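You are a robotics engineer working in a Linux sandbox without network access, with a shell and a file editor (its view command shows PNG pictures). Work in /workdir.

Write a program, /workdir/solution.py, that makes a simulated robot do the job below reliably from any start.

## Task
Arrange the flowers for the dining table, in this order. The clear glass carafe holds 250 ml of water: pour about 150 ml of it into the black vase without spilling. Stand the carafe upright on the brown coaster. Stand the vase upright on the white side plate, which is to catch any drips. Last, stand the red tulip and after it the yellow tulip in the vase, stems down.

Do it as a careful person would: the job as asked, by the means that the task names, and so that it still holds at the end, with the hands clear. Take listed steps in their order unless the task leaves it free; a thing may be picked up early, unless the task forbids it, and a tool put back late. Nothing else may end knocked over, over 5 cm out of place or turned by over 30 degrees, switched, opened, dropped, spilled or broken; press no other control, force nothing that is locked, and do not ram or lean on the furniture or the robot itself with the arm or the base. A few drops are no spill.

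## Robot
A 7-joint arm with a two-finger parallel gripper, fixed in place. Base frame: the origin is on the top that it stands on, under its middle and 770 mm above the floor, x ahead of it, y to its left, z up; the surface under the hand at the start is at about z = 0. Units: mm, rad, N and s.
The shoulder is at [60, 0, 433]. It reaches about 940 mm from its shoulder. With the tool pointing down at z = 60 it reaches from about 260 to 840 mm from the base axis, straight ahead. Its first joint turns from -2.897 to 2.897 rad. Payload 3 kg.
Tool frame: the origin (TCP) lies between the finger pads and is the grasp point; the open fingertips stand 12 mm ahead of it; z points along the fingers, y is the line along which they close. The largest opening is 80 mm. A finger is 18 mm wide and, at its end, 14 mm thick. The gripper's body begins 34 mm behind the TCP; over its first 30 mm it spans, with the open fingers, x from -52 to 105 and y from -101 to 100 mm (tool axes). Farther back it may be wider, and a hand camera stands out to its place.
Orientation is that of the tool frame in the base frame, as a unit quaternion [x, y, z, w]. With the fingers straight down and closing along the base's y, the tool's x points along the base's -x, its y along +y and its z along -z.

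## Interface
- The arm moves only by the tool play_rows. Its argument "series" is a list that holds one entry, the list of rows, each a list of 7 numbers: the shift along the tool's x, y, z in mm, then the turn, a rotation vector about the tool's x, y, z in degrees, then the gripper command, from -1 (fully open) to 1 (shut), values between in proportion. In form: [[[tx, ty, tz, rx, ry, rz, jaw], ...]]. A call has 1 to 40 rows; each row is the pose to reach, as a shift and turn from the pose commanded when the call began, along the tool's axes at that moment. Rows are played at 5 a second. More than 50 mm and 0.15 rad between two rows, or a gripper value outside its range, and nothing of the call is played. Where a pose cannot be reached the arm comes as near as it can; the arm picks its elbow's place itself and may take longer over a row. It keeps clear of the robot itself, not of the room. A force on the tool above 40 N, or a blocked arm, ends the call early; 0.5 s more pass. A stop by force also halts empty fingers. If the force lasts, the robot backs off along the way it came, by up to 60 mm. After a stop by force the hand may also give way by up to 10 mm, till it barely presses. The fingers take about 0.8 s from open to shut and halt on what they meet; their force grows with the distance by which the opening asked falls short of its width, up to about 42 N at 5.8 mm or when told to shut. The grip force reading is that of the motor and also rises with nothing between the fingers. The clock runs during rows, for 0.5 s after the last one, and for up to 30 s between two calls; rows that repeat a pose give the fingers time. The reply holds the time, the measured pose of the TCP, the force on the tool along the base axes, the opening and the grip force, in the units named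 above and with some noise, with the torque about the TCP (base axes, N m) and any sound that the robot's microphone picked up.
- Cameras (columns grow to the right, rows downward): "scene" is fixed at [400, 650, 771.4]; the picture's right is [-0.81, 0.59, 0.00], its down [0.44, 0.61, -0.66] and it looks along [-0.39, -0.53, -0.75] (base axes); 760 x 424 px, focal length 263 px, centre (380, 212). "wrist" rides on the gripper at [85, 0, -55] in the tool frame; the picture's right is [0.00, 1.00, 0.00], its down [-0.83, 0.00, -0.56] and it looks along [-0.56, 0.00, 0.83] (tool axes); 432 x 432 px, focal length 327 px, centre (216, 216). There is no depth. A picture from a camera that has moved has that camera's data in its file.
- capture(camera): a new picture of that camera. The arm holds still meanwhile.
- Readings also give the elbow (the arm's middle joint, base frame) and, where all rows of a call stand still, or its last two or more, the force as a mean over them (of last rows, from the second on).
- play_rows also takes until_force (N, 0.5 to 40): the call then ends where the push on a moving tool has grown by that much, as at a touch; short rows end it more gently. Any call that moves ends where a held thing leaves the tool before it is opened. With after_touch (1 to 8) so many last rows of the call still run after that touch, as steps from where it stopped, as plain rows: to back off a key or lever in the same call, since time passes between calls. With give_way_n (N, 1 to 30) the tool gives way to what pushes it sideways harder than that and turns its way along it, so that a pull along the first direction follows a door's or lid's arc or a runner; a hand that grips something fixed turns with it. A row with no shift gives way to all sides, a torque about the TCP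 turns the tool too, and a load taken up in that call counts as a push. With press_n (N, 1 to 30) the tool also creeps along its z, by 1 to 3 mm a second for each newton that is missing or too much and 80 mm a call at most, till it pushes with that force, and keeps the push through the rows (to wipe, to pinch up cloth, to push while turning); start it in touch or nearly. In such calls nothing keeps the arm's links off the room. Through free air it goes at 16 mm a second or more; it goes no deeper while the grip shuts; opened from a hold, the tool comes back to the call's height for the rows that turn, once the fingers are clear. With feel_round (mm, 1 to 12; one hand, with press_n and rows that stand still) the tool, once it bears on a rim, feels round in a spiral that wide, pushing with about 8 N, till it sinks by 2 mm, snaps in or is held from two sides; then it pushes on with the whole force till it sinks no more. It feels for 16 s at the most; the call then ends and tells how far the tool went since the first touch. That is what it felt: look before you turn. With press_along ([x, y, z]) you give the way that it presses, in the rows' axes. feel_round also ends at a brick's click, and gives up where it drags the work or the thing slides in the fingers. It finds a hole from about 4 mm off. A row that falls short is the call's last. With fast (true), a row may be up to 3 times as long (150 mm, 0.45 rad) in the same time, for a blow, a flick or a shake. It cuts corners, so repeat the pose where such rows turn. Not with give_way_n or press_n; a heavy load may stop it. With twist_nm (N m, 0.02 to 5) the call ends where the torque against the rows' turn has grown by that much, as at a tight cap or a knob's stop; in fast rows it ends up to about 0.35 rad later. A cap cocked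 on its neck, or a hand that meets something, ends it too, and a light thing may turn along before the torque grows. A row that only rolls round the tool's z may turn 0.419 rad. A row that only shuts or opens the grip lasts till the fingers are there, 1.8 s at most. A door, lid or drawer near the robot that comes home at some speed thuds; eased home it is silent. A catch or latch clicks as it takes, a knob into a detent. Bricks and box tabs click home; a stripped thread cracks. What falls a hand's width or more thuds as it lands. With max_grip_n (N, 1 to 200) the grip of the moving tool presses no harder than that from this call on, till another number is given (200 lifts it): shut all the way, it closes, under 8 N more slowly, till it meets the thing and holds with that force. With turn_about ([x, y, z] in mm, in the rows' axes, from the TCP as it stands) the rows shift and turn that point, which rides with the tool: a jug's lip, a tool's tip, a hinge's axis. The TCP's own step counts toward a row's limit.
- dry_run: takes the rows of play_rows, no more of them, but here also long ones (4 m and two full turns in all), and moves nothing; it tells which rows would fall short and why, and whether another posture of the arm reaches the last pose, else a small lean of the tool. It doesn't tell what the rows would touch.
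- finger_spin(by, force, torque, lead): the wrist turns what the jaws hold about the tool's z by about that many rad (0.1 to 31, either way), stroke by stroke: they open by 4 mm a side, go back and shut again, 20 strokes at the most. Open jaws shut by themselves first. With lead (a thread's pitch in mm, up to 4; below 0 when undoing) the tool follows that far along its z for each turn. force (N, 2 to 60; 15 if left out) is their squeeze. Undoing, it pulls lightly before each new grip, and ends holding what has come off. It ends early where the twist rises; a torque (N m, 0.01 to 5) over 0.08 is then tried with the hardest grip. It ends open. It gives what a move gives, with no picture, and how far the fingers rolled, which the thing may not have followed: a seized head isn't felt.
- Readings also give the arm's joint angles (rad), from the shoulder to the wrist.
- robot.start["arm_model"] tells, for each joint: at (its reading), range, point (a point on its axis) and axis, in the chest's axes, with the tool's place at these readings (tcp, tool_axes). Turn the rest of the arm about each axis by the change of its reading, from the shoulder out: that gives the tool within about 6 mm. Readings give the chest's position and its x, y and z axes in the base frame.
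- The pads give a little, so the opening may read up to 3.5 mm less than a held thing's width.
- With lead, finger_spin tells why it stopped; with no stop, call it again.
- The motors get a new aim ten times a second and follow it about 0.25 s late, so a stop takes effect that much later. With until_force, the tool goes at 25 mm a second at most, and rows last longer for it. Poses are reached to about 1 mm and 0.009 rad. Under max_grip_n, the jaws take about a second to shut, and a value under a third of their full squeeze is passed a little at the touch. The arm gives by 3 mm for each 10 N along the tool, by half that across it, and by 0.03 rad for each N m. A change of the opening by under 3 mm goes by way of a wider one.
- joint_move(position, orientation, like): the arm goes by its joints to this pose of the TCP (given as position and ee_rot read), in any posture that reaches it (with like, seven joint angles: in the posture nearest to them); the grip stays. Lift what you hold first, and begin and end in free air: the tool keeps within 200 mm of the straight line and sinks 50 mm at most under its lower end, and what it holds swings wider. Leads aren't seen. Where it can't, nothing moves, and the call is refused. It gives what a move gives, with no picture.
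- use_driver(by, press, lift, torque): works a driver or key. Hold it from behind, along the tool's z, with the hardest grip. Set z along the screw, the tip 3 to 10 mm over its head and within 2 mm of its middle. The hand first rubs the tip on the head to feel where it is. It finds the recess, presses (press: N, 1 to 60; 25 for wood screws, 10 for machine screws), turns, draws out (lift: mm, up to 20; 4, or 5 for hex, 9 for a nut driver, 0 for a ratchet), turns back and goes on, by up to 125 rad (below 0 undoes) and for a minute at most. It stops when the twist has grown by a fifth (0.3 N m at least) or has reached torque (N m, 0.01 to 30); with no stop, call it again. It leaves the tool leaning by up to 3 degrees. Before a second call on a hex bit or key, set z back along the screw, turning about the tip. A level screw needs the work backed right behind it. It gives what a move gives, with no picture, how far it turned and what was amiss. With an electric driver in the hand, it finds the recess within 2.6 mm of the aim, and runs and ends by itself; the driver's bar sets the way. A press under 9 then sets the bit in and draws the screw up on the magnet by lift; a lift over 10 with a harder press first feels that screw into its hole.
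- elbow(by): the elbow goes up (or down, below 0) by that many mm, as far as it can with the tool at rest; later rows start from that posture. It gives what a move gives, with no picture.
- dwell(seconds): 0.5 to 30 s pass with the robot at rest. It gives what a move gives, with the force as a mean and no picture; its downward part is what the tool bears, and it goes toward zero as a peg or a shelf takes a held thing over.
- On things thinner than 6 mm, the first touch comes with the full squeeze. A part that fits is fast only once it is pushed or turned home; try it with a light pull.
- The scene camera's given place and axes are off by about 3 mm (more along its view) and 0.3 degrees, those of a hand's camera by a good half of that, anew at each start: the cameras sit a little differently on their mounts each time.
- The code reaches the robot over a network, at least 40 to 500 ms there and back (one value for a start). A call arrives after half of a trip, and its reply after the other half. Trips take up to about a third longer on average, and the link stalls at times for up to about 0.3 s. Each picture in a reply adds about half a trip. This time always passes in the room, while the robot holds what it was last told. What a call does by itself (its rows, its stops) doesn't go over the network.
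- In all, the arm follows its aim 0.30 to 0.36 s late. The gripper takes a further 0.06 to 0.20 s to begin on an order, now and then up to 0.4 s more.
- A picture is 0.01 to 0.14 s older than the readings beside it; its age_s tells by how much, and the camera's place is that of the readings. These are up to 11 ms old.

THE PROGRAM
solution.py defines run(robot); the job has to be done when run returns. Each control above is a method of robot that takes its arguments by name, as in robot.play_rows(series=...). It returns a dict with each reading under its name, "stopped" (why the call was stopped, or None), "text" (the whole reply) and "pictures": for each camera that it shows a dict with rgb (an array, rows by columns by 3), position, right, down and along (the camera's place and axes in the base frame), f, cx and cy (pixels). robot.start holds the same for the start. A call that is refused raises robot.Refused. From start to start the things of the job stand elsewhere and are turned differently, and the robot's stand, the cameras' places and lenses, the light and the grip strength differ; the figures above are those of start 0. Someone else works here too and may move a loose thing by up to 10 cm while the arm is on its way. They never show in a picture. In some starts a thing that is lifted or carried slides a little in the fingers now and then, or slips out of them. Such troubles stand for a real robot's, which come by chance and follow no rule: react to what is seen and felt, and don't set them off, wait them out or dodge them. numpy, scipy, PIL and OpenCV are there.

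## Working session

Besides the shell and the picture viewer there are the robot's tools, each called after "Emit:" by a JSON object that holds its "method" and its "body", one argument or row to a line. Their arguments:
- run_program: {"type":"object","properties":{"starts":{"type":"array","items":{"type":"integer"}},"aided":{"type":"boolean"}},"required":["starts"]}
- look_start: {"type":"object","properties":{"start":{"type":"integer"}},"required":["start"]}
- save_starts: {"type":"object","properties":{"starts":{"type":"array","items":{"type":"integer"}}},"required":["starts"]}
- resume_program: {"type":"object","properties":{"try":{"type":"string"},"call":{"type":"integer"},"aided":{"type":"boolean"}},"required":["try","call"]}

Start 0 reads:
clock: 0.0
position: [245.8, 476.0, 519.0]
ee_rot: [0.0, 1.0, 0.0, 0.0]
force: [0.3, -0.1, 0.0]
moment: [-0.01, 0.02, -0.01]
gripper_width: 80.1
grasp_force: 0.1
joint angles: [1.14, -0.159, 0.054, 2.023, 0.009, 1.278, 1.192]
elbow: [69.7, 29.1, 758.5]
chest position: [-0.1, -0.2, 433.0]
chest axes: [[1.0, 0.0, 0.0], [0.0, 1.0, 0.0], [0.0, 0.0, 1.0]]
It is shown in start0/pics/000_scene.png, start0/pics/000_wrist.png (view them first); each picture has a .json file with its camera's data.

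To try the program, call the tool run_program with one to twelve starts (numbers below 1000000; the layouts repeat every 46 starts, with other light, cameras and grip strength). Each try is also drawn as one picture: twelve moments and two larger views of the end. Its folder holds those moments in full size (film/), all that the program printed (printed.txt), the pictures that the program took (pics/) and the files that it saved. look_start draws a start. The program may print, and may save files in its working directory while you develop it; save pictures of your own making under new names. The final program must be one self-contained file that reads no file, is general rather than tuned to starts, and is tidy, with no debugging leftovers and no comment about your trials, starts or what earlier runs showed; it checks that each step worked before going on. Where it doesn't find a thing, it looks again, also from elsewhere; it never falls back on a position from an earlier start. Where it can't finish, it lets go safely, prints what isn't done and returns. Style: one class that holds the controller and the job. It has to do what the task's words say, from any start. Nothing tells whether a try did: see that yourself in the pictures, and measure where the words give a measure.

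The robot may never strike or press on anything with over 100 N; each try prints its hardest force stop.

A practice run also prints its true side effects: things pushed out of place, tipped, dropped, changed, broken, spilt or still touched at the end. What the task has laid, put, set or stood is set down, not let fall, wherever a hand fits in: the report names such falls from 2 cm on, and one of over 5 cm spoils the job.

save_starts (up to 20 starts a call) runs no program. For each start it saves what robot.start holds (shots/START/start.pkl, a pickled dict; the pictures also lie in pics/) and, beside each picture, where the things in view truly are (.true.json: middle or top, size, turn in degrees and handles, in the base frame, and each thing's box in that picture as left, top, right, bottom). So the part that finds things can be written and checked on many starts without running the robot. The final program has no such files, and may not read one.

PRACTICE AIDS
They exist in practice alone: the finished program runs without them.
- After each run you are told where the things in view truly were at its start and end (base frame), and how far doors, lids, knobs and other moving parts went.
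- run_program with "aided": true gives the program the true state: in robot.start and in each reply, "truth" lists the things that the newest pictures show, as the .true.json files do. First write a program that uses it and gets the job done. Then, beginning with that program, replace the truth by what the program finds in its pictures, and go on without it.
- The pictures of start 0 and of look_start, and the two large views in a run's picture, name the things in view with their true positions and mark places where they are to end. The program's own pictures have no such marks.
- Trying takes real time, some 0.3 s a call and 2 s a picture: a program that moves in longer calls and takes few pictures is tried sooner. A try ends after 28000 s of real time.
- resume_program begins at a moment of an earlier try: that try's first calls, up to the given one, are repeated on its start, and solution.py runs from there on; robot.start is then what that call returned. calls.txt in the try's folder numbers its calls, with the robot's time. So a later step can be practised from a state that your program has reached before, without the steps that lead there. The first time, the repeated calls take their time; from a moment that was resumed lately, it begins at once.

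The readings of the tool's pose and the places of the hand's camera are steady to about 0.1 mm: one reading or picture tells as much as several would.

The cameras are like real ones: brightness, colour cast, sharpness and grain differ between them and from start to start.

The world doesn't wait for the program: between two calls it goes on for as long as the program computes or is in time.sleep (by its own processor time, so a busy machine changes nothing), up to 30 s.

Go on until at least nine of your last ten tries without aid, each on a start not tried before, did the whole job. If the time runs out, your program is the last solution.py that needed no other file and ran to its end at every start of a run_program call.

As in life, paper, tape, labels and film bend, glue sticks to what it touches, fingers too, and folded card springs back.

```bash
cd /workdir; ls -laR . | head -50; cat start0/pics/*.json; nproc; free -g; python3 -c "import sys; print(sys.version)"; pip list 2>/dev/null
```

```text
.:
total 16
drwxr-xr-x  4 agent agent 4096 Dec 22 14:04 .
drwxr-xr-x 22 root  root  4096 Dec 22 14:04 ..
drwxr-xr-x  2 agent agent 4096 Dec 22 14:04 pics
drwxr-xr-x  3 agent agent 4096 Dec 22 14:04 start0

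./pics:
total 8
drwxr-xr-x 2 agent agent 4096 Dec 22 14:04 .
drwxr-xr-x 4 agent agent 4096 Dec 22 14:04 ..

./start0:
total 12
drwxr-xr-x 3 agent agent 4096 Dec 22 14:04 .
drwxr-xr-x 4 agent agent 4096 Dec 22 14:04 ..
drwxr-xr-x 2 agent agent 4096 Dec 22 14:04 pics

./start0/pics:
total 776
drwxr-xr-x 2 agent agent   4096 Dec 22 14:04 .
drwxr-xr-x 3 agent agent   4096 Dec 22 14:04 ..
-rw-r--r-- 1 agent agent    193 Jan  1  1970 000_scene.json
-rw-r--r-- 1 agent agent 460468 Jan  1  1970 000_scene.png
-rw-r--r-- 1 agent agent    189 Jan  1  1970 000_wrist.json
-rw-r--r-- 1 agent agent 312494 Jan  1  1970 000_wrist.png
{"position": [400.0, 650.0, 771.4], "right": [-0.8089, 0.588, 0.0], "down": [0.4421, 0.6082, -0.6593], "along": [-0.3877, -0.5333, -0.7519], "f": 263.2, "cx": 380.0, "cy": 212.0, "age_s": 0.11}{"position": [160.8, 476.5, 573.4], "right": [0.0, 1.0, 0.0008], "down": [0.8258, -0.0005, 0.5639], "along": [0.5639, 0.0007, -0.8258], "f": 326.9, "cx": 216.0, "cy": 216.0, "age_s": 0.126}2
               total        used        free      shared  buff/cache   available
Mem:               3           0           3           0           0           3
Swap:              0           0           0
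3.13.15 (main, Aug  5 2026, 12:25:43) [GCC 15.3.0]
```

View /workdir/start0/pics/000_scene.png

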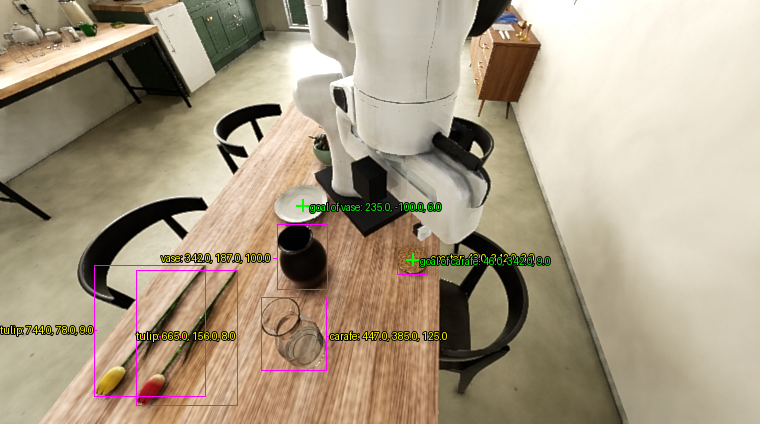

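View /workdir/start0/pics/000_wrist.png

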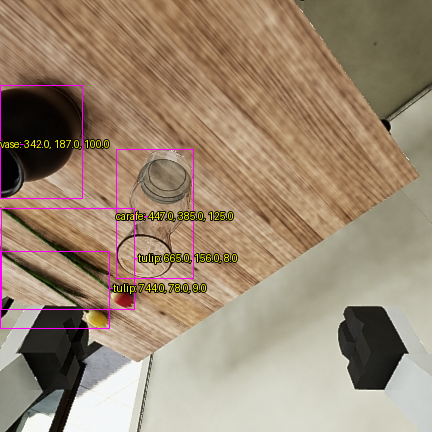

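Emit:
{"method": "save_starts", "body": {
  "starts": [0,1,2,3,4,5,6,7,8,9,10,11,12,13,14,15,16,17,18,19]
}}

```text
shots/0: start.pkl, pics/000_scene.true.json, pics/000_wrist.true.json
shots/1: start.pkl, pics/000_scene.true.json, pics/000_wrist.true.json
shots/2: start.pkl, pics/000_scene.true.json, pics/000_wrist.true.json
shots/3: start.pkl, pics/000_scene.true.json, pics/000_wrist.true.json
shots/4: start.pkl, pics/000_scene.true.json, pics/000_wrist.true.json
shots/5: start.pkl, pics/000_scene.true.json, pics/000_wrist.true.json
shots/6: start.pkl, pics/000_scene.true.json, pics/000_wrist.true.json
shots/7: start.pkl, pics/000_scene.true.json, pics/000_wrist.true.json
shots/8: start.pkl, pics/000_scene.true.json, pics/000_wrist.true.json
shots/9: start.pkl, pics/000_scene.true.json, pics/000_wrist.true.json
shots/10: start.pkl, pics/000_scene.true.json, pics/000_wrist.true.json
shots/11: start.pkl, pics/000_scene.true.json, pics/000_wrist.true.json
shots/12: start.pkl, pics/000_scene.true.json, pics/000_wrist.true.json
shots/13: start.pkl, pics/000_scene.true.json, pics/000_wrist.true.json
shots/14: start.pkl, pics/000_scene.true.json, pics/000_wrist.true.json
shots/15: start.pkl, pics/000_scene.true.json, pics/000_wrist.true.json
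shots/16: start.pkl, pics/000_scene.true.json, pics/000_wrist.true.json
shots/17: start.pkl, pics/000_scene.true.json, pics/000_wrist.true.json
shots/18: start.pkl, pics/000_scene.true.json, pics/000_wrist.true.json
shots/19: start.pkl, pics/000_scene.true.json, pics/000_wrist.true.json
```

```bash
cd /workdir; ls -R shots | head -30; python3 -m pip list 2>/dev/null; python3 -c "
import numpy, scipy, cv2, PIL; print(numpy.__version__, scipy.__version__, cv2.__version__, PIL.__version__)"
```

```text
shots:
0
1
10
11
12
13
14
15
16
17
18
19
2
3
4
5
6
7
8
9

shots/0:
pics
start.pkl

shots/0/pics:
000_scene.json
000_scene.png
000_scene.true.json
2.3.5 1.16.1 4.12.0 12.3.0
```

```bash
cd /workdir; cat shots/0/pics/000_scene.true.json; echo; cat shots/0/pics/000_wrist.true.json; echo; python3 -c "
import pickle
d=pickle.load(open('shots/0/start.pkl','rb'))
for k,v in d.items():
    if k=='pictures':
        for c,p in v.items(): print(c,{a:(b if a!='rgb' else b.shape) for a,b in p.items()})
    else: print(k,repr(v))
"
```

```text
{"time_s": 0.0, "things": [{"name": "carafe", "centre": [447.0, 385.0, 125.0], "size": [98.0, 98.0, 250.0], "yaw": 135.0, "tilt": 0, "foot_top_z": [0.0, 250.0], "box": [261, 297, 326, 370]}, {"name": "vase", "centre": [342.0, 187.0, 100.0], "size": [135.0, 131.0, 199.0], "yaw": -123.0, "tilt": 0, "foot_top_z": [0.0, 199.0], "box": [277, 224, 327, 289]}, {"name": "coaster", "centre": [46.0, 342.0, 3.0], "size": [100.0, 100.0, 6.0], "yaw": -127.0, "tilt": 0, "foot_top_z": [0.0, 6.0], "box": [397, 247, 427, 274]}, {"name": "side plate", "top": [235.0, -100.0, 6.0], "size": [117.0, 117.0], "yaw": 51.0}, {"name": "tulip", "centre": [665.0, 156.0, 8.0], "size": [36.0, 49.0, 362.0], "yaw": -45.0, "tilt": 88, "foot_top_z": [-24.0, 41.0], "box": [136, 270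, 237, 405]}, {"name": "tulip", "centre": [744.0, 78.0, 9.0], "size": [36.0, 48.0, 362.0], "yaw": -45.0, "tilt": 88, "foot_top_z": [-24.0, 41.0], "box": [94, 265, 205, 396]}]}
{"time_s": 0.0, "things": [{"name": "carafe", "centre": [447.0, 385.0, 125.0], "size": [98.0, 98.0, 250.0], "yaw": 135.0, "tilt": 0, "foot_top_z": [0.0, 250.0], "box": [116, 149, 193, 278]}, {"name": "vase", "centre": [342.0, 187.0, 100.0], "size": [135.0, 131.0, 199.0], "yaw": -123.0, "tilt": 0, "foot_top_z": [0.0, 199.0], "box": [0, 85, 82, 198]}, {"name": "coaster", "centre": [46.0, 342.0, 3.0], "size": [100.0, 100.0, 6.0], "yaw": -127.0, "tilt": 0, "foot_top_z": [0.0, 6.0]}, {"name": "side plate", "top": [235.0, -100.0, 6.0], "size": [117.0, 117.0], "yaw": 51.0}, {"name": "tulip", "centre": [665.0, 156.0, 8.0], "size": [36.0, 49.0, 362.0], "yaw": -45.0, "tilt": 88, "foot_top_z": [-24.0, 41.0], "box": [1, 208, 134, 309]}, {"name": "tulip", "centre": [744.0, 78.0, 9.0], "size": [36.0, 48.0, 362.0], "yaw": -45.0, "tilt": 88, "foot_top_z": [-24.0, 41.0], "box": [0, 251, 109, 328]}]}
stopped None
text 'clock: 0.0\nposition: [245.8, 476.0, 519.0]\nee_rot: [0.0, 1.0, 0.0, 0.0]\nforce: [0.3, -0.1, 0.0]\nmoment: [-0.01, 0.02, -0.01]\ngripper_width: 80.1\ngrasp_force: 0.1\njoint angles: [1.14, -0.159, 0.054, 2.023, 0.009, 1.278, 1.192]\nelbow: [69.7, 29.1, 758.5]\nchest position: [-0.1, -0.2, 433.0]\nchest axes: [[1.0, 0.0, 0.0], [0.0, 1.0, 0.0], [0.0, 0.0, 1.0]]'
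clock 0.0
position [245.8, 476.0, 519.0]
ee_rot [0.0, 1.0, 0.0, 0.0]
force [0.3, -0.1, 0.0]
moment [-0.01, 0.02, -0.01]
gripper_width 80.1
grasp_force 0.1
joint angles [1.14, -0.159, 0.054, 2.023, 0.009, 1.278, 1.192]
elbow [69.7, 29.1, 758.5]
chest position [-0.1, -0.2, 433.0]
chest axes [[1.0, 0.0, 0.0], [0.0, 1.0, 0.0], [0.0, 0.0, 1.0]]
scene {'position': array([400. , 650. , 771.4]), 'right': array([-0.8089,  0.588 ,  0.    ]), 'down': array([ 0.4421,  0.6082, -0.6593]), 'along': array([-0.3877, -0.5333, -0.7519]), 'f': 263.2, 'cx': 380.0, 'cy': 212.0, 'age_s': 0.11, 'rgb': (424, 760, 3)}
wrist {'position': array([160.8, 476.5, 573.4]), 'right': array([0.e+00, 1.e+00, 8.e-04]), 'down': array([ 8.258e-01, -5.000e-04,  5.639e-01]), 'along': array([ 5.639e-01,  7.000e-04, -8.258e-01]), 'f': 326.9, 'cx': 216.0, 'cy': 216.0, 'age_s': 0.126, 'rgb': (432, 432, 3)}
arm_model {'at': [1.1397, -0.15848, 0.0548, 2.02214, 0.00908, 1.27758, 1.19119], 'range': [[-2.86234, 2.86234], [-1.72788, 1.72788], [-2.86234, 2.86234], [0.10472, 3.03687], [-2.86234, 2.86234], [-0.57596, 3.12414], [-3.64774, 2.07694]], 'point': [[60.0, 0.0, 0.0], [60.0, 0.0, 0.0], [39.2, -45.3, 312.1], [69.0, 30.5, 325.1], [213.3, 394.4, 293.1], [213.3, 394.4, 293.1], [245.9, 476.1, 186.1]], 'axis': [[0.0, 0.0, 1.0], [-0.9085, 0.4178, 0.0], [-0.0659, -0.1434, 0.9875], [-0.9298, 0.368, -0.0087], [0.3546, 0.8892, -0.2889], [-0.9289, 0.3704, 0.0], [0.0, 0.0, -1.0]], 'slides': [False, False, False, False, False, False, False], 'tcp': [245.9, 476.1, 86.1], 'tool_axes': [[-1.0, -0.0001, 0.0], [-0.0001, 1.0, 0.0], [0.0, 0.0, -1.0]]}
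```

Emit:
{"method": "save_starts", "body": {
  "starts": [20,21,22,23,24,25,26,27,28,29,30,31,32,33,34,35]
}}

```text
shots/20: start.pkl, pics/000_scene.true.json, pics/000_wrist.true.json
shots/21: start.pkl, pics/000_scene.true.json, pics/000_wrist.true.json
shots/22: start.pkl, pics/000_scene.true.json, pics/000_wrist.true.json
shots/23: start.pkl, pics/000_scene.true.json, pics/000_wrist.true.json
shots/24: start.pkl, pics/000_scene.true.json, pics/000_wrist.true.json
shots/25: start.pkl, pics/000_scene.true.json, pics/000_wrist.true.json
shots/26: start.pkl, pics/000_scene.true.json, pics/000_wrist.true.json
shots/27: start.pkl, pics/000_scene.true.json, pics/000_wrist.true.json
shots/28: start.pkl, pics/000_scene.true.json, pics/000_wrist.true.json
shots/29: start.pkl, pics/000_scene.true.json, pics/000_wrist.true.json
shots/30: start.pkl, pics/000_scene.true.json, pics/000_wrist.true.json
shots/31: start.pkl, pics/000_scene.true.json, pics/000_wrist.true.json
shots/32: start.pkl, pics/000_scene.true.json, pics/000_wrist.true.json
shots/33: start.pkl, pics/000_scene.true.json, pics/000_wrist.true.json
shots/34: start.pkl, pics/000_scene.true.json, pics/000_wrist.true.json
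shots/35: start.pkl, pics/000_scene.true.json, pics/000_wrist.true.json
```

```bash
cd /workdir; mkdir -p dev; cat > dev/mont.py <<'E'
import sys,glob
from PIL import Image, ImageDraw
def mont(files,out,cols,scale=1.0,labels=None):
    ims=[Image.open(f).convert('RGB') if isinstance(f,str) else Image.fromarray(f) for f in files]
    w=int(max(i.width for i in ims)*scale);h=int(max(i.height for i in ims)*scale)
    rows=(len(ims)+cols-1)//cols
    M=Image.new('RGB',(w*cols,h*rows))
    for k,i in enumerate(ims):
        j=i.resize((int(i.width*scale),int(i.height*scale)),Image.LANCZOS)
        ImageDraw.Draw(j).text((3,3),labels[k] if labels else (files[k] if isinstance(files[k],str) else str(k)),fill=(255,0,255))
        M.paste(j,((k%cols)*w,(k//cols)*h))
    M.save(out)
if __name__=='__main__':
    mont(sys.argv[4:],sys.argv[1],int(sys.argv[2]),float(sys.argv[3]))
E
python3 dev/mont.py dev/m0.png 3 0.85 shots/{0..11}/pics/000_scene.png
python3 - <<'E'
import json,pickle,numpy as np
for s in range(36):
    d=pickle.load(open(f'shots/{s}/start.pkl','rb'))
    t=json.load(open(f'shots/{s}/pics/000_scene.true.json'))['things']
    sc=d['pictures']['scene']
    print(s,d['position'],np.round(d['ee_rot'],2),sc['position'],sc['f'],d['pictures']['wrist']['f'],d['chest position'])
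    print('    ',' | '.join(f"{x['name'][:6]} {[int(v) for v in x.get('centre',x.get('top'))]} {[int(v) for v in x['size']]} {int(x['yaw'])}" for x in t))
E
```

```text
0 [245.8, 476.0, 519.0] [0. 1. 0. 0.] [400.  650.  771.4] 263.2 326.9 [-0.1, -0.2, 433.0]
     carafe [447, 385, 125] [98, 98, 250] 135 | vase [342, 187, 100] [135, 131, 199] -123 | coaste [46, 342, 3] [100, 100, 6] -127 | side p [235, -100, 6] [117, 117] 51 | tulip [665, 156, 8] [36, 49, 362] -45 | tulip [744, 78, 9] [36, 48, 362] -45
1 [131.5, 491.4, 501.0] [0. 1. 0. 0.] [400.  650.  771.5] 266.8 326.9 [-0.1, 0.0, 433.2]
     carafe [524, 348, 125] [98, 98, 250] 5 | vase [288, 292, 100] [135, 131, 199] -114 | coaste [345, 495, 3] [100, 100, 6] 44 | side p [47, 309, 6] [117, 117] -135 | tulip [531, 90, 8] [36, 49, 362] -90 | tulip [531, -21, 9] [36, 48, 362] -90
2 [397.2, 104.5, 517.1] [0. 1. 0. 0.] [220.  500.  771.5] 265.7 326.9 [-0.0, -0.0, 433.1]
     carafe [304, 136, 125] [98, 98, 250] 45 | vase [443, 25, 100] [135, 131, 199] -168 | coaste [370, -388, 3] [100, 100, 6] -117 | side p [687, -206, 6] [117, 117] 165 | tulip [480, 241, 8] [36, 49, 362] 45 | tulip [559, 319, 9] [36, 48, 362] 45
3 [478.9, 76.7, 475.2] [0. 1. 0. 0.] [220.  650.  771.4] 227.3 326.9 [0.1, -0.0, 433.0]
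     carafe [353, 144, 125] [98, 98, 250] 78 | vase [223, 355, 100] [135, 131, 199] 11 | coaste [547, 12, 3] [100, 100, 6] -27 | side p [481, 437, 6] [117, 117] -178 | tulip [169, 510, 8] [36, 49, 362] 90 | tulip [169, 621, 9] [36, 48, 362] 90
4 [510.6, -210.1, 492.1] [0. 1. 0. 0.] [400.  650.  611.6] 227.3 326.9 [0.0, -0.0, 433.0]
     carafe [530, 532, 125] [98, 98, 250] -27 | vase [520, -107, 100] [135, 131, 199] -127 | coaste [295, 302, 3] [100, 100, 6] 153 | side p [293, 18, 6] [117, 117] -139 | tulip [807, 85, 8] [36, 49, 362] -45 | tulip [885, 7, 9] [36, 48, 362] -45
5 [475.5, 231.0, 535.0] [0. 1. 0. 0.] [400.  500.  771.5] 227.3 326.9 [0.0, -0.0, 433.1]
     carafe [284, 458, 125] [98, 98, 250] 35 | vase [484, 316, 100] [135, 131, 199] 102 | coaste [102, 565, 3] [100, 100, 6] 149 | side p [40, 299, 6] [117, 117] -22 | tulip [531, 90, 8] [36, 49, 362] -90 | tulip [531, -21, 9] [36, 48, 362] -90
6 [357.5, 392.7, 504.6] [0. 1. 0. 0.] [ 50.  650.  611.4] 227.3 326.9 [-0.0, -0.0, 433.0]
     carafe [176, 378, 125] [98, 98, 250] -61 | vase [347, 326, 100] [135, 131, 199] 5 | coaste [383, 171, 3] [100, 100, 6] -24 | side p [629, 306, 6] [117, 117] -171 | tulip [169, 510, 8] [36, 49, 362] 90 | vase [347, 326, 8] [77, 77] 5 | tulip [169, 621, 9] [36, 48, 362] 90
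7 [543.0, -99.6, 436.5] [0. 1. 0. 0.] [400.  650.  771.4] 242.9 326.9 [0.1, 0.1, 433.3]
     carafe [631, 254, 125] [98, 98, 250] -114 | vase [495, 163, 100] [135, 131, 199] 28 | coaste [132, 302, 3] [100, 100, 6] 58 | side p [311, -140, 6] [117, 117] 59 | tulip [736, 86, 8] [36, 49, 362] -45 | tulip [814, 8, 9] [36, 48, 362] -45
8 [419.5, -47.7, 462.3] [0. 1. 0. 0.] [400.  500.  771.4] 227.3 326.9 [0.1, 0.1, 432.9]
     carafe [640, 454, 125] [98, 98, 250] 114 | vase [468, 290, 100] [135, 131, 199] 102 | coaste [295, 413, 3] [100, 100, 6] 111 | side p [50, 306, 6] [117, 117] 55 | tulip [531, 90, 8] [36, 49, 362] -90 | tulip [531, -21, 9] [36, 48, 362] -90
9 [555.7, 29.7, 496.2] [0. 1. 0. 0.] [ 50.  500.  771.4] 227.3 326.9 [0.1, 0.0, 432.8]
     carafe [516, -181, 125] [98, 98, 250] -4 | vase [470, 40, 100] [135, 131, 199] -19 | coaste [559, 308, 3] [100, 100, 6] 178 | side p [277, 222, 6] [117, 117] 27 | tulip [439, -312, 8] [36, 49, 362] -135 | tulip [361, -390, 9] [36, 48, 362] -135
10 [399.3, 95.5, 517.5] [0. 1. 0. 0.] [ 220.  -500.   771.5] 227.3 326.9 [0.1, -0.2, 433.0]
     carafe [822, -131, 125] [98, 98, 250] -140 | vase [439, 33, 100] [135, 131, 199] 93 | coaste [613, 296, 3] [100, 100, 6] -36 | side p [286, 195, 6] [117, 117] -54 | tulip [439, -312, 8] [36, 49, 362] -135 | tulip [361, -390, 9] [36, 48, 362] -135
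11 [310.5, 266.0, 510.7] [0. 1. 0. 0.] [ 400.  -650.   611.5] 270.5 326.9 [0.0, -0.0, 433.1]
     carafe [584, 481, 125] [98, 98, 250] -49 | vase [478, 126, 100] [135, 131, 199] -44 | coaste [370, 476, 3] [100, 100, 6] -50 | side p [373, -81, 6] [117, 117] 170 | tulip [736, 156, 8] [36, 49, 362] -45 | tulip [814, 78, 9] [36, 48, 362] -45
12 [398.8, 310.2, 478.3] [0. 1. 0. 0.] [ 400.  -500.   771.4] 262.5 326.9 [-0.1, 0.0, 433.1]
     carafe [648, 101, 125] [98, 98, 250] 160 | vase [348, 255, 100] [135, 131, 199] -110 | coaste [493, 509, 3] [100, 100, 6] 49 | tulip [298, -170, 8] [36, 49, 362] -135 | vase [348, 255, 8] [77, 77] -110 | tulip [219, -248, 9] [36, 48, 362] -135
13 [348.2, -337.9, 445.2] [0. 1. 0. 0.] [  50.  -650.   611.4] 321.9 326.9 [0.1, -0.2, 432.8]
     carafe [634, -128, 125] [98, 98, 250] 67 | vase [494, -62, 100] [135, 131, 199] -44 | coaste [511, 334, 3] [100, 100, 6] -52 | side p [255, 249, 6] [117, 117] 80 | tulip [439, -312, 8] [36, 49, 362] -135 | tulip [361, -390, 9] [36, 48, 362] -135
14 [457.1, -6.6, 445.6] [0. 1. 0. 0.] [400.  500.  771.5] 241.7 326.9 [0.1, -0.1, 432.9]
     carafe [400, 502, 125] [98, 98, 250] -161 | vase [392, 226, 100] [135, 131, 199] 171 | coaste [82, 235, 3] [100, 100, 6] 82 | side p [230, -138, 6] [117, 117] -9 | tulip [665, 156, 8] [36, 49, 362] -45 | tulip [743, 78, 9] [36, 48, 362] -45
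15 [290.8, -336.7, 525.6] [0. 1. 0. 0.] [  50.  -650.   611.4] 227.3 326.9 [0.0, 0.1, 433.0]
     carafe [707, -182, 125] [98, 98, 250] -102 | vase [460, -310, 100] [135, 131, 199] 139 | coaste [360, -136, 3] [100, 100, 6] -96 | side p [55, -300, 6] [117, 117] -68 | tulip [531, -510, 8] [36, 49, 362] -90 | tulip [531, -621, 9] [36, 48, 362] -90
16 [403.9, 73.9, 507.8] [0. 1. 0. 0.] [220.  650.  771.4] 227.3 326.9 [-0.1, 0.1, 433.1]
     carafe [256, 688, 125] [98, 98, 250] -149 | vase [305, 527, 100] [135, 131, 199] 99 | coaste [129, 413, 3] [100, 100, 6] 48 | side p [359, 87, 6] [117, 117] -70 | tulip [510, 531, 8] [36, 49, 362] 0 | vase [305, 527, 8] [77, 77] 99 | tulip [621, 531, 9] [36, 48, 362] 0
17 [198.0, 361.4, 446.9] [0. 1. 0. 0.] [220.  650.  771.4] 259.5 326.9 [0.0, -0.0, 432.9]
     carafe [492, 243, 125] [98, 98, 250] -97 | vase [331, 253, 100] [135, 131, 199] 162 | coaste [268, 461, 3] [100, 100, 6] 130 | side p [-2, 336, 6] [117, 117] -160 | tulip [481, 90, 8] [36, 49, 362] -90 | tulip [481, -21, 9] [36, 48, 362] -90
18 [338.9, 251.6, 433.1] [0. 1. 0. 0.] [ 50.  650.  771.4] 248.7 326.9 [-0.1, -0.0, 433.0]
     carafe [138, 575, 125] [98, 98, 250] -70 | vase [212, 387, 100] [135, 131, 199] 51 | coaste [15, 418, 3] [100, 100, 6] 81 | side p [323, 83, 6] [117, 117] 87 | tulip [460, 581, 8] [36, 49, 362] 0 | tulip [571, 581, 9] [36, 48, 362] 0
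19 [292.9, -390.5, 501.7] [0. 1. 0. 0.] [400.  650.  611.4] 299.3 326.9 [0.2, 0.1, 433.0]
     carafe [726, -155, 125] [98, 98, 250] 115 | vase [464, -114, 100] [135, 131, 199] 54 | coaste [589, 172, 3] [100, 100, 6] -26 | side p [293, 197, 6] [117, 117] -180 | tulip [439, -312, 8] [36, 49, 362] -135 | tulip [361, -390, 9] [36, 48, 362] -135
20 [371.5, 129.6, 522.9] [0. 1. 0. 0.] [ 220.  -500.   771.4] 236.5 326.9 [-0.2, 0.0, 433.2]
     carafe [783, -30, 125] [98, 98, 250] -94 | vase [501, -151, 100] [135, 131, 199] -46 | coaste [760, 210, 3] [100, 100, 6] -159 | side p [426, 64, 6] [117, 117] 120 | tulip [439, -312, 8] [36, 49, 362] -135 | tulip [361, -390, 9] [36, 48, 362] -135
21 [500.7, 64.3, 458.6] [0. 1. 0. 0.] [ 50.  500.  771.5] 251.1 326.9 [-0.0, 0.1, 433.1]
     carafe [577, -158, 125] [98, 98, 250] 9 | vase [481, 110, 100] [135, 131, 199] -103 | coaste [586, 328, 3] [100, 100, 6] 170 | side p [326, 408, 6] [117, 117] 41 | tulip [439, -312, 8] [36, 49, 362] -135 | vase [481, 110, 8] [77, 77] -103 | tulip [361, -390, 9] [36, 48, 362] -135
22 [393.8, 100.5, 536.8] [0. 1. 0. 0.] [ 400.  -650.   611.4] 227.3 326.9 [-0.1, -0.1, 432.8]
     carafe [617, -138, 125] [98, 98, 250] 80 | vase [418, 19, 100] [135, 131, 199] 65 | coaste [555, 270, 3] [100, 100, 6] 42 | side p [249, 284, 6] [117, 117] 38 | tulip [439, -312, 8] [36, 49, 362] -135 | tulip [361, -390, 9] [36, 48, 362] -135
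23 [443.1, -112.4, 451.9] [0. 1. 0. 0.] [400.  500.  771.4] 251.7 326.9 [0.1, 0.1, 433.2]
     carafe [617, 234, 125] [98, 98, 250] -61 | vase [428, 143, 100] [135, 131, 199] 147 | coaste [342, 440, 3] [100, 100, 6] -141 | side p [325, -158, 6] [117, 117] -15 | tulip [736, 86, 8] [36, 49, 362] -45 | tulip [814, 8, 9] [36, 48, 362] -45
24 [535.1, 39.7, 525.3] [0. 1. 0. 0.] [ 50.  500.  771.4] 227.3 326.9 [0.0, -0.0, 433.0]
     carafe [685, 589, 125] [98, 98, 250] -126 | vase [378, 247, 100] [135, 131, 199] -14 | coaste [301, 605, 3] [100, 100, 6] -10 | side p [4, 293, 6] [117, 117] 111 | tulip [531, 90, 8] [36, 49, 362] -90 | tulip [531, -21, 9] [36, 48, 362] -90
25 [396.7, -43.9, 531.7] [0. 1. 0. 0.] [220.  650.  771.5] 256.0 326.9 [0.1, -0.0, 433.0]
     carafe [246, 262, 125] [98, 98, 250] 89 | vase [403, 27, 100] [135, 131, 199] -172 | coaste [298, -276, 3] [100, 100, 6] 91 | side p [646, -135, 6] [117, 117] -89 | tulip [410, 312, 8] [36, 49, 362] 45 | vase [403, 27, 8] [77, 77] -172 | tulip [488, 390, 9] [36, 48, 362] 45
26 [481.5, 50.0, 472.9] [0. 1. 0. 0.] [ 220.  -500.   771.5] 278.2 326.9 [0.1, -0.0, 433.0]
     carafe [594, -17, 125] [98, 98, 250] 121 | vase [388, -83, 100] [135, 131, 199] -45 | coaste [532, 279, 3] [100, 100, 6] 134 | side p [253, 201, 6] [117, 117] 74 | tulip [404, -276, 8] [36, 49, 362] -135 | tulip [326, -355, 9] [36, 48, 362] -135
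27 [416.6, 14.5, 531.3] [0. 1. 0. 0.] [  50.  -500.   771.4] 228.3 326.9 [-0.1, 0.0, 433.0]
     carafe [605, -3, 125] [98, 98, 250] 61 | vase [292, -285, 100] [135, 131, 199] -130 | coaste [342, 75, 3] [100, 100, 6] 143 | side p [16, -293, 6] [117, 117] -171 | tulip [531, -510, 8] [36, 49, 362] -90 | tulip [531, -621, 9] [36, 48, 362] -90
28 [267.0, -283.3, 440.3] [0. 1. 0. 0.] [ 220.  -650.   611.4] 231.9 326.9 [0.0, 0.0, 433.0]
     carafe [667, 88, 125] [98, 98, 250] 166 | vase [354, -234, 100] [135, 131, 199] 176 | coaste [338, 119, 3] [100, 100, 6] 118 | side p [99, -305, 6] [117, 117] -38 | tulip [581, -460, 8] [36, 49, 362] -90 | tulip [581, -571, 9] [36, 48, 362] -90
29 [241.9, 377.1, 452.1] [0. 1. 0. 0.] [400.  500.  771.4] 273.0 326.9 [-0.1, 0.1, 433.0]
     carafe [641, 327, 125] [98, 98, 250] 24 | vase [520, 106, 100] [135, 131, 199] 88 | coaste [133, 284, 3] [100, 100, 6] 58 | side p [335, -126, 6] [117, 117] 119 | tulip [736, 86, 8] [36, 49, 362] -45 | tulip [814, 8, 9] [36, 48, 362] -45
30 [513.9, 151.1, 530.9] [0. 1. 0. 0.] [ 50.  500.  771.4] 246.5 326.9 [-0.1, 0.0, 433.0]
     carafe [435, 173, 125] [98, 98, 250] 1 | vase [575, 418, 100] [135, 131, 199] -89 | coaste [427, -10, 3] [100, 100, 6] 140 | side p [687, 178, 6] [117, 117] 96 | tulip [219, 460, 8] [36, 49, 362] 90 | tulip [219, 571, 9] [36, 48, 362] 90
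31 [517.8, -29.1, 501.8] [0. 1. 0. 0.] [400.  650.  611.4] 227.3 326.9 [-0.1, -0.1, 433.0]
     carafe [632, 467, 125] [98, 98, 250] -9 | vase [284, 337, 100] [135, 131, 199] 72 | coaste [70, 631, 3] [100, 100, 6] -64 | side p [33, 287, 6] [117, 117] -1 | tulip [481, 90, 8] [36, 49, 362] -90 | tulip [481, -21, 9] [36, 48, 362] -90
32 [430.8, 180.6, 488.5] [0. 1. 0. 0.] [ 400.  -500.   771.5] 262.8 326.9 [-0.1, 0.0, 433.0]
     carafe [612, 96, 125] [98, 98, 250] -29 | vase [391, 33, 100] [135, 131, 199] -26 | coaste [402, 383, 3] [100, 100, 6] 98 | side p [49, 382, 6] [117, 117] -48 | tulip [298, -170, 8] [36, 49, 362] -135 | tulip [219, -248, 9] [36, 48, 362] -135
33 [397.7, -117.0, 458.8] [0. 1. 0. 0.] [ 220.  -500.   611.4] 247.9 326.9 [-0.0, 0.1, 432.9]
     carafe [455, 359, 125] [98, 98, 250] 153 | vase [525, 98, 100] [135, 131, 199] -69 | coaste [388, -23, 3] [100, 100, 6] -114 | side p [318, -283, 6] [117, 117] 70 | tulip [736, 15, 8] [36, 49, 362] -45 | tulip [814, -63, 9] [36, 48, 362] -45
34 [431.6, -38.9, 487.2] [0. 1. 0. 0.] [ 220.  -650.   771.5] 240.3 326.9 [0.2, 0.1, 432.8]
     carafe [604, -255, 125] [98, 98, 250] -10 | vase [372, -106, 100] [135, 131, 199] -112 | coaste [594, 314, 3] [100, 100, 6] 1 | side p [286, 191, 6] [117, 117] 125 | tulip [404, -347, 8] [36, 49, 362] -135 | vase [372, -106, 8] [77, 77] -112 | tulip [325, -425, 9] [36, 48, 362] -135
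35 [347.0, -360.2, 450.2] [ 0.  1. -0.  0.] [400.  650.  611.4] 249.3 326.9 [0.3, -0.1, 432.8]
     carafe [265, 100, 125] [98, 98, 250] -12 | vase [471, -67, 100] [135, 131, 199] 136 | coaste [352, -373, 3] [100, 100, 6] 152 | side p [630, -288, 6] [117, 117] 86 | tulip [480, 241, 8] [36, 49, 362] 45 | tulip [559, 319, 9] [36, 48, 362] 45
```

View /workdir/dev/m0.png

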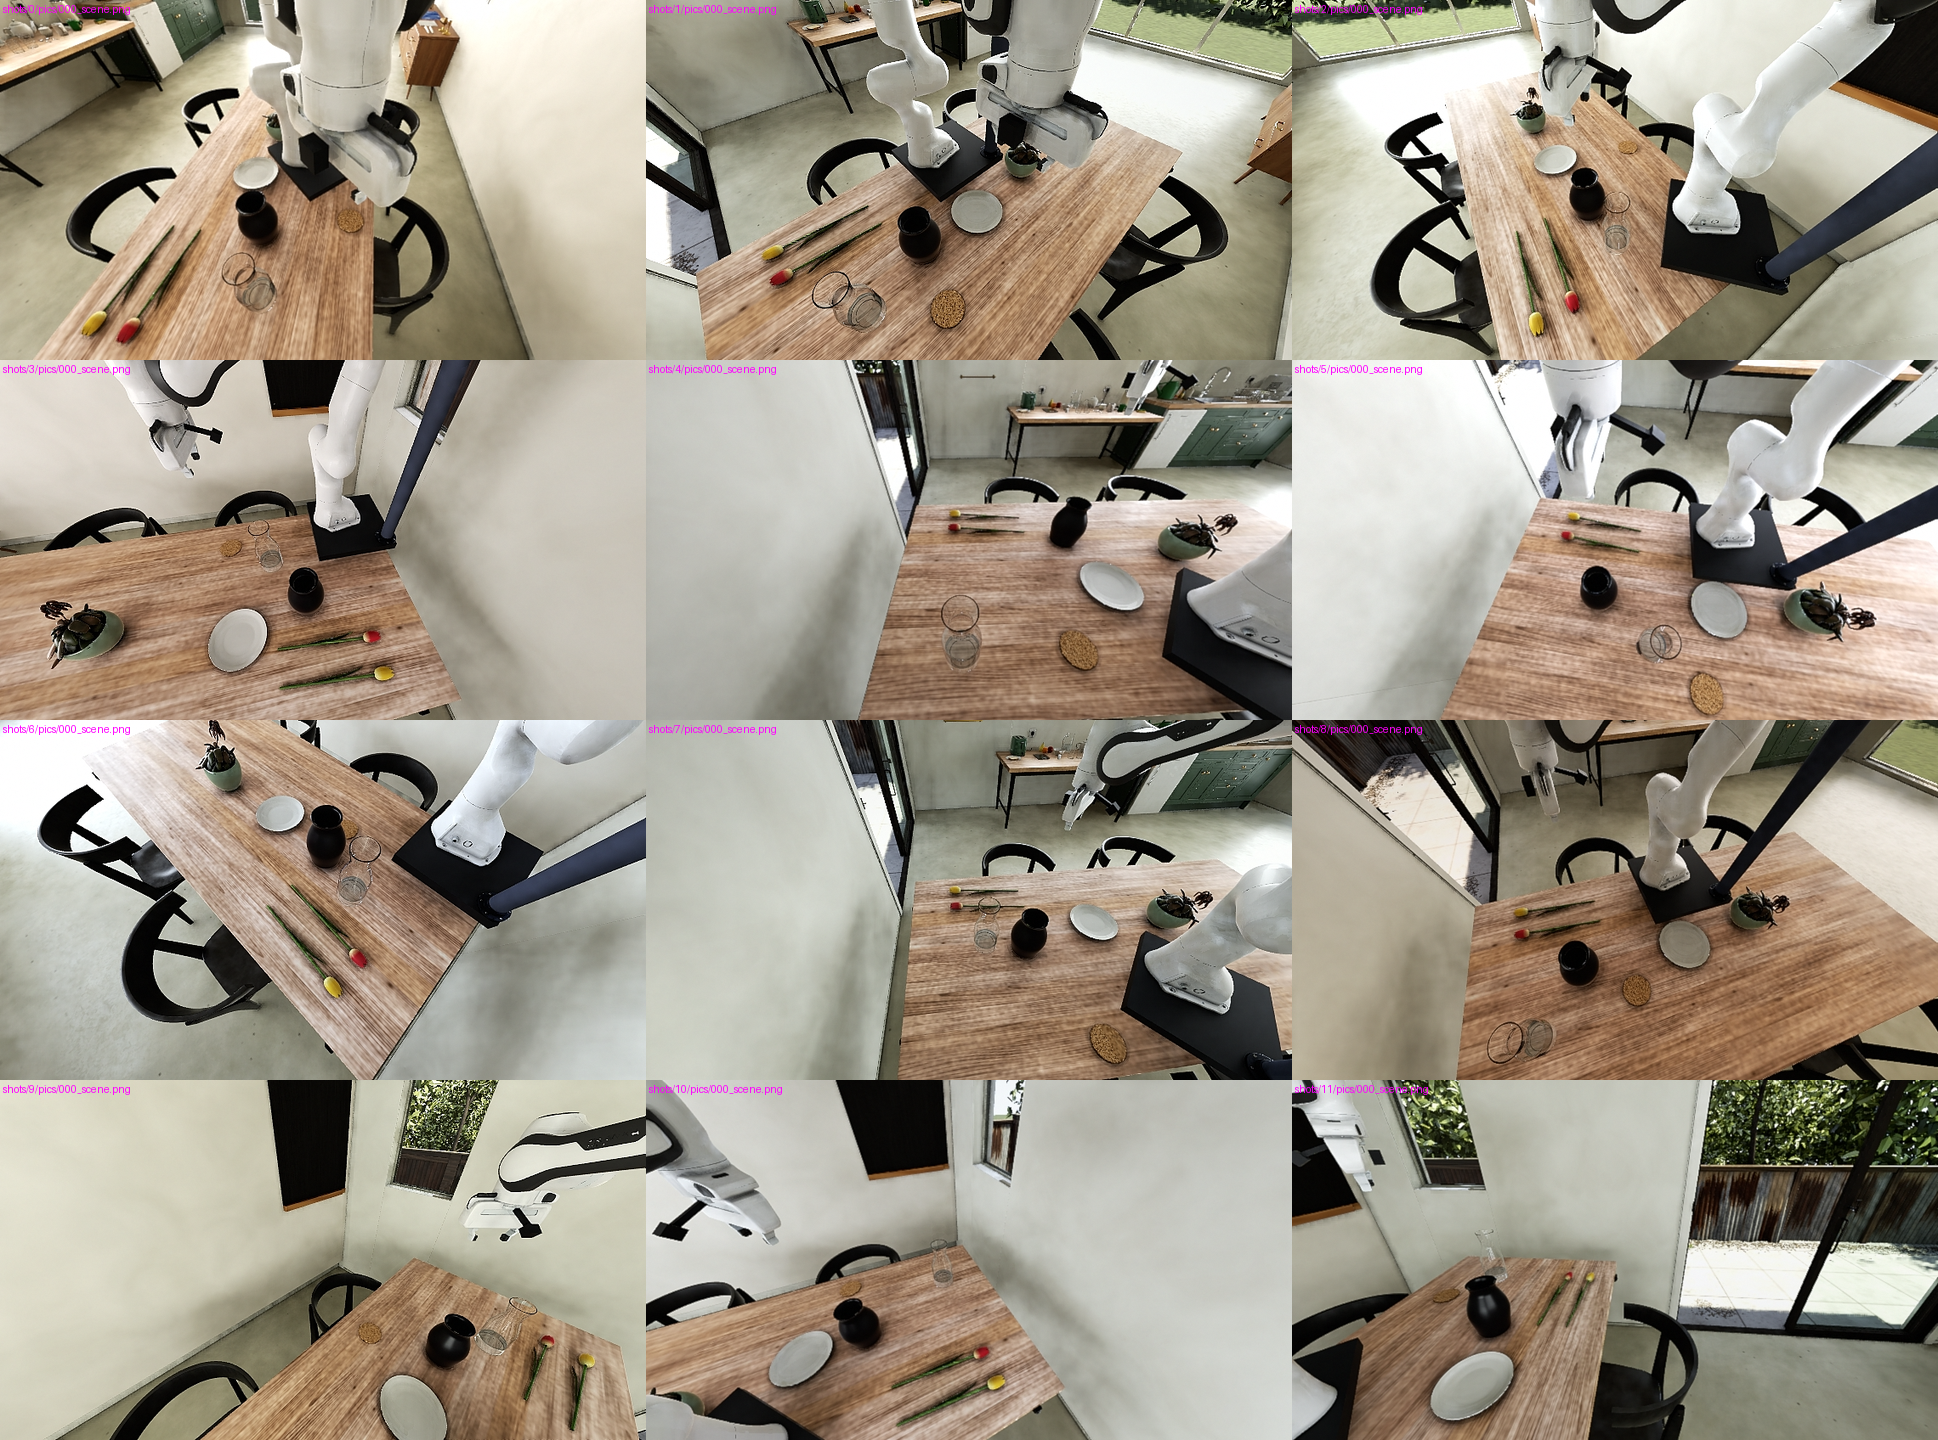

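```bash
cd /workdir; python3 dev/mont.py dev/m1.png 3 0.85 shots/{12..23}/pics/000_scene.png;python3 dev/mont.py dev/m2.png 3 0.85 shots/{24..35}/pics/000_scene.png; python3 dev/mont.py dev/m3.png 6 0.75 shots/{0..23}/pics/000_wrist.png
```

```text
(no output)
```

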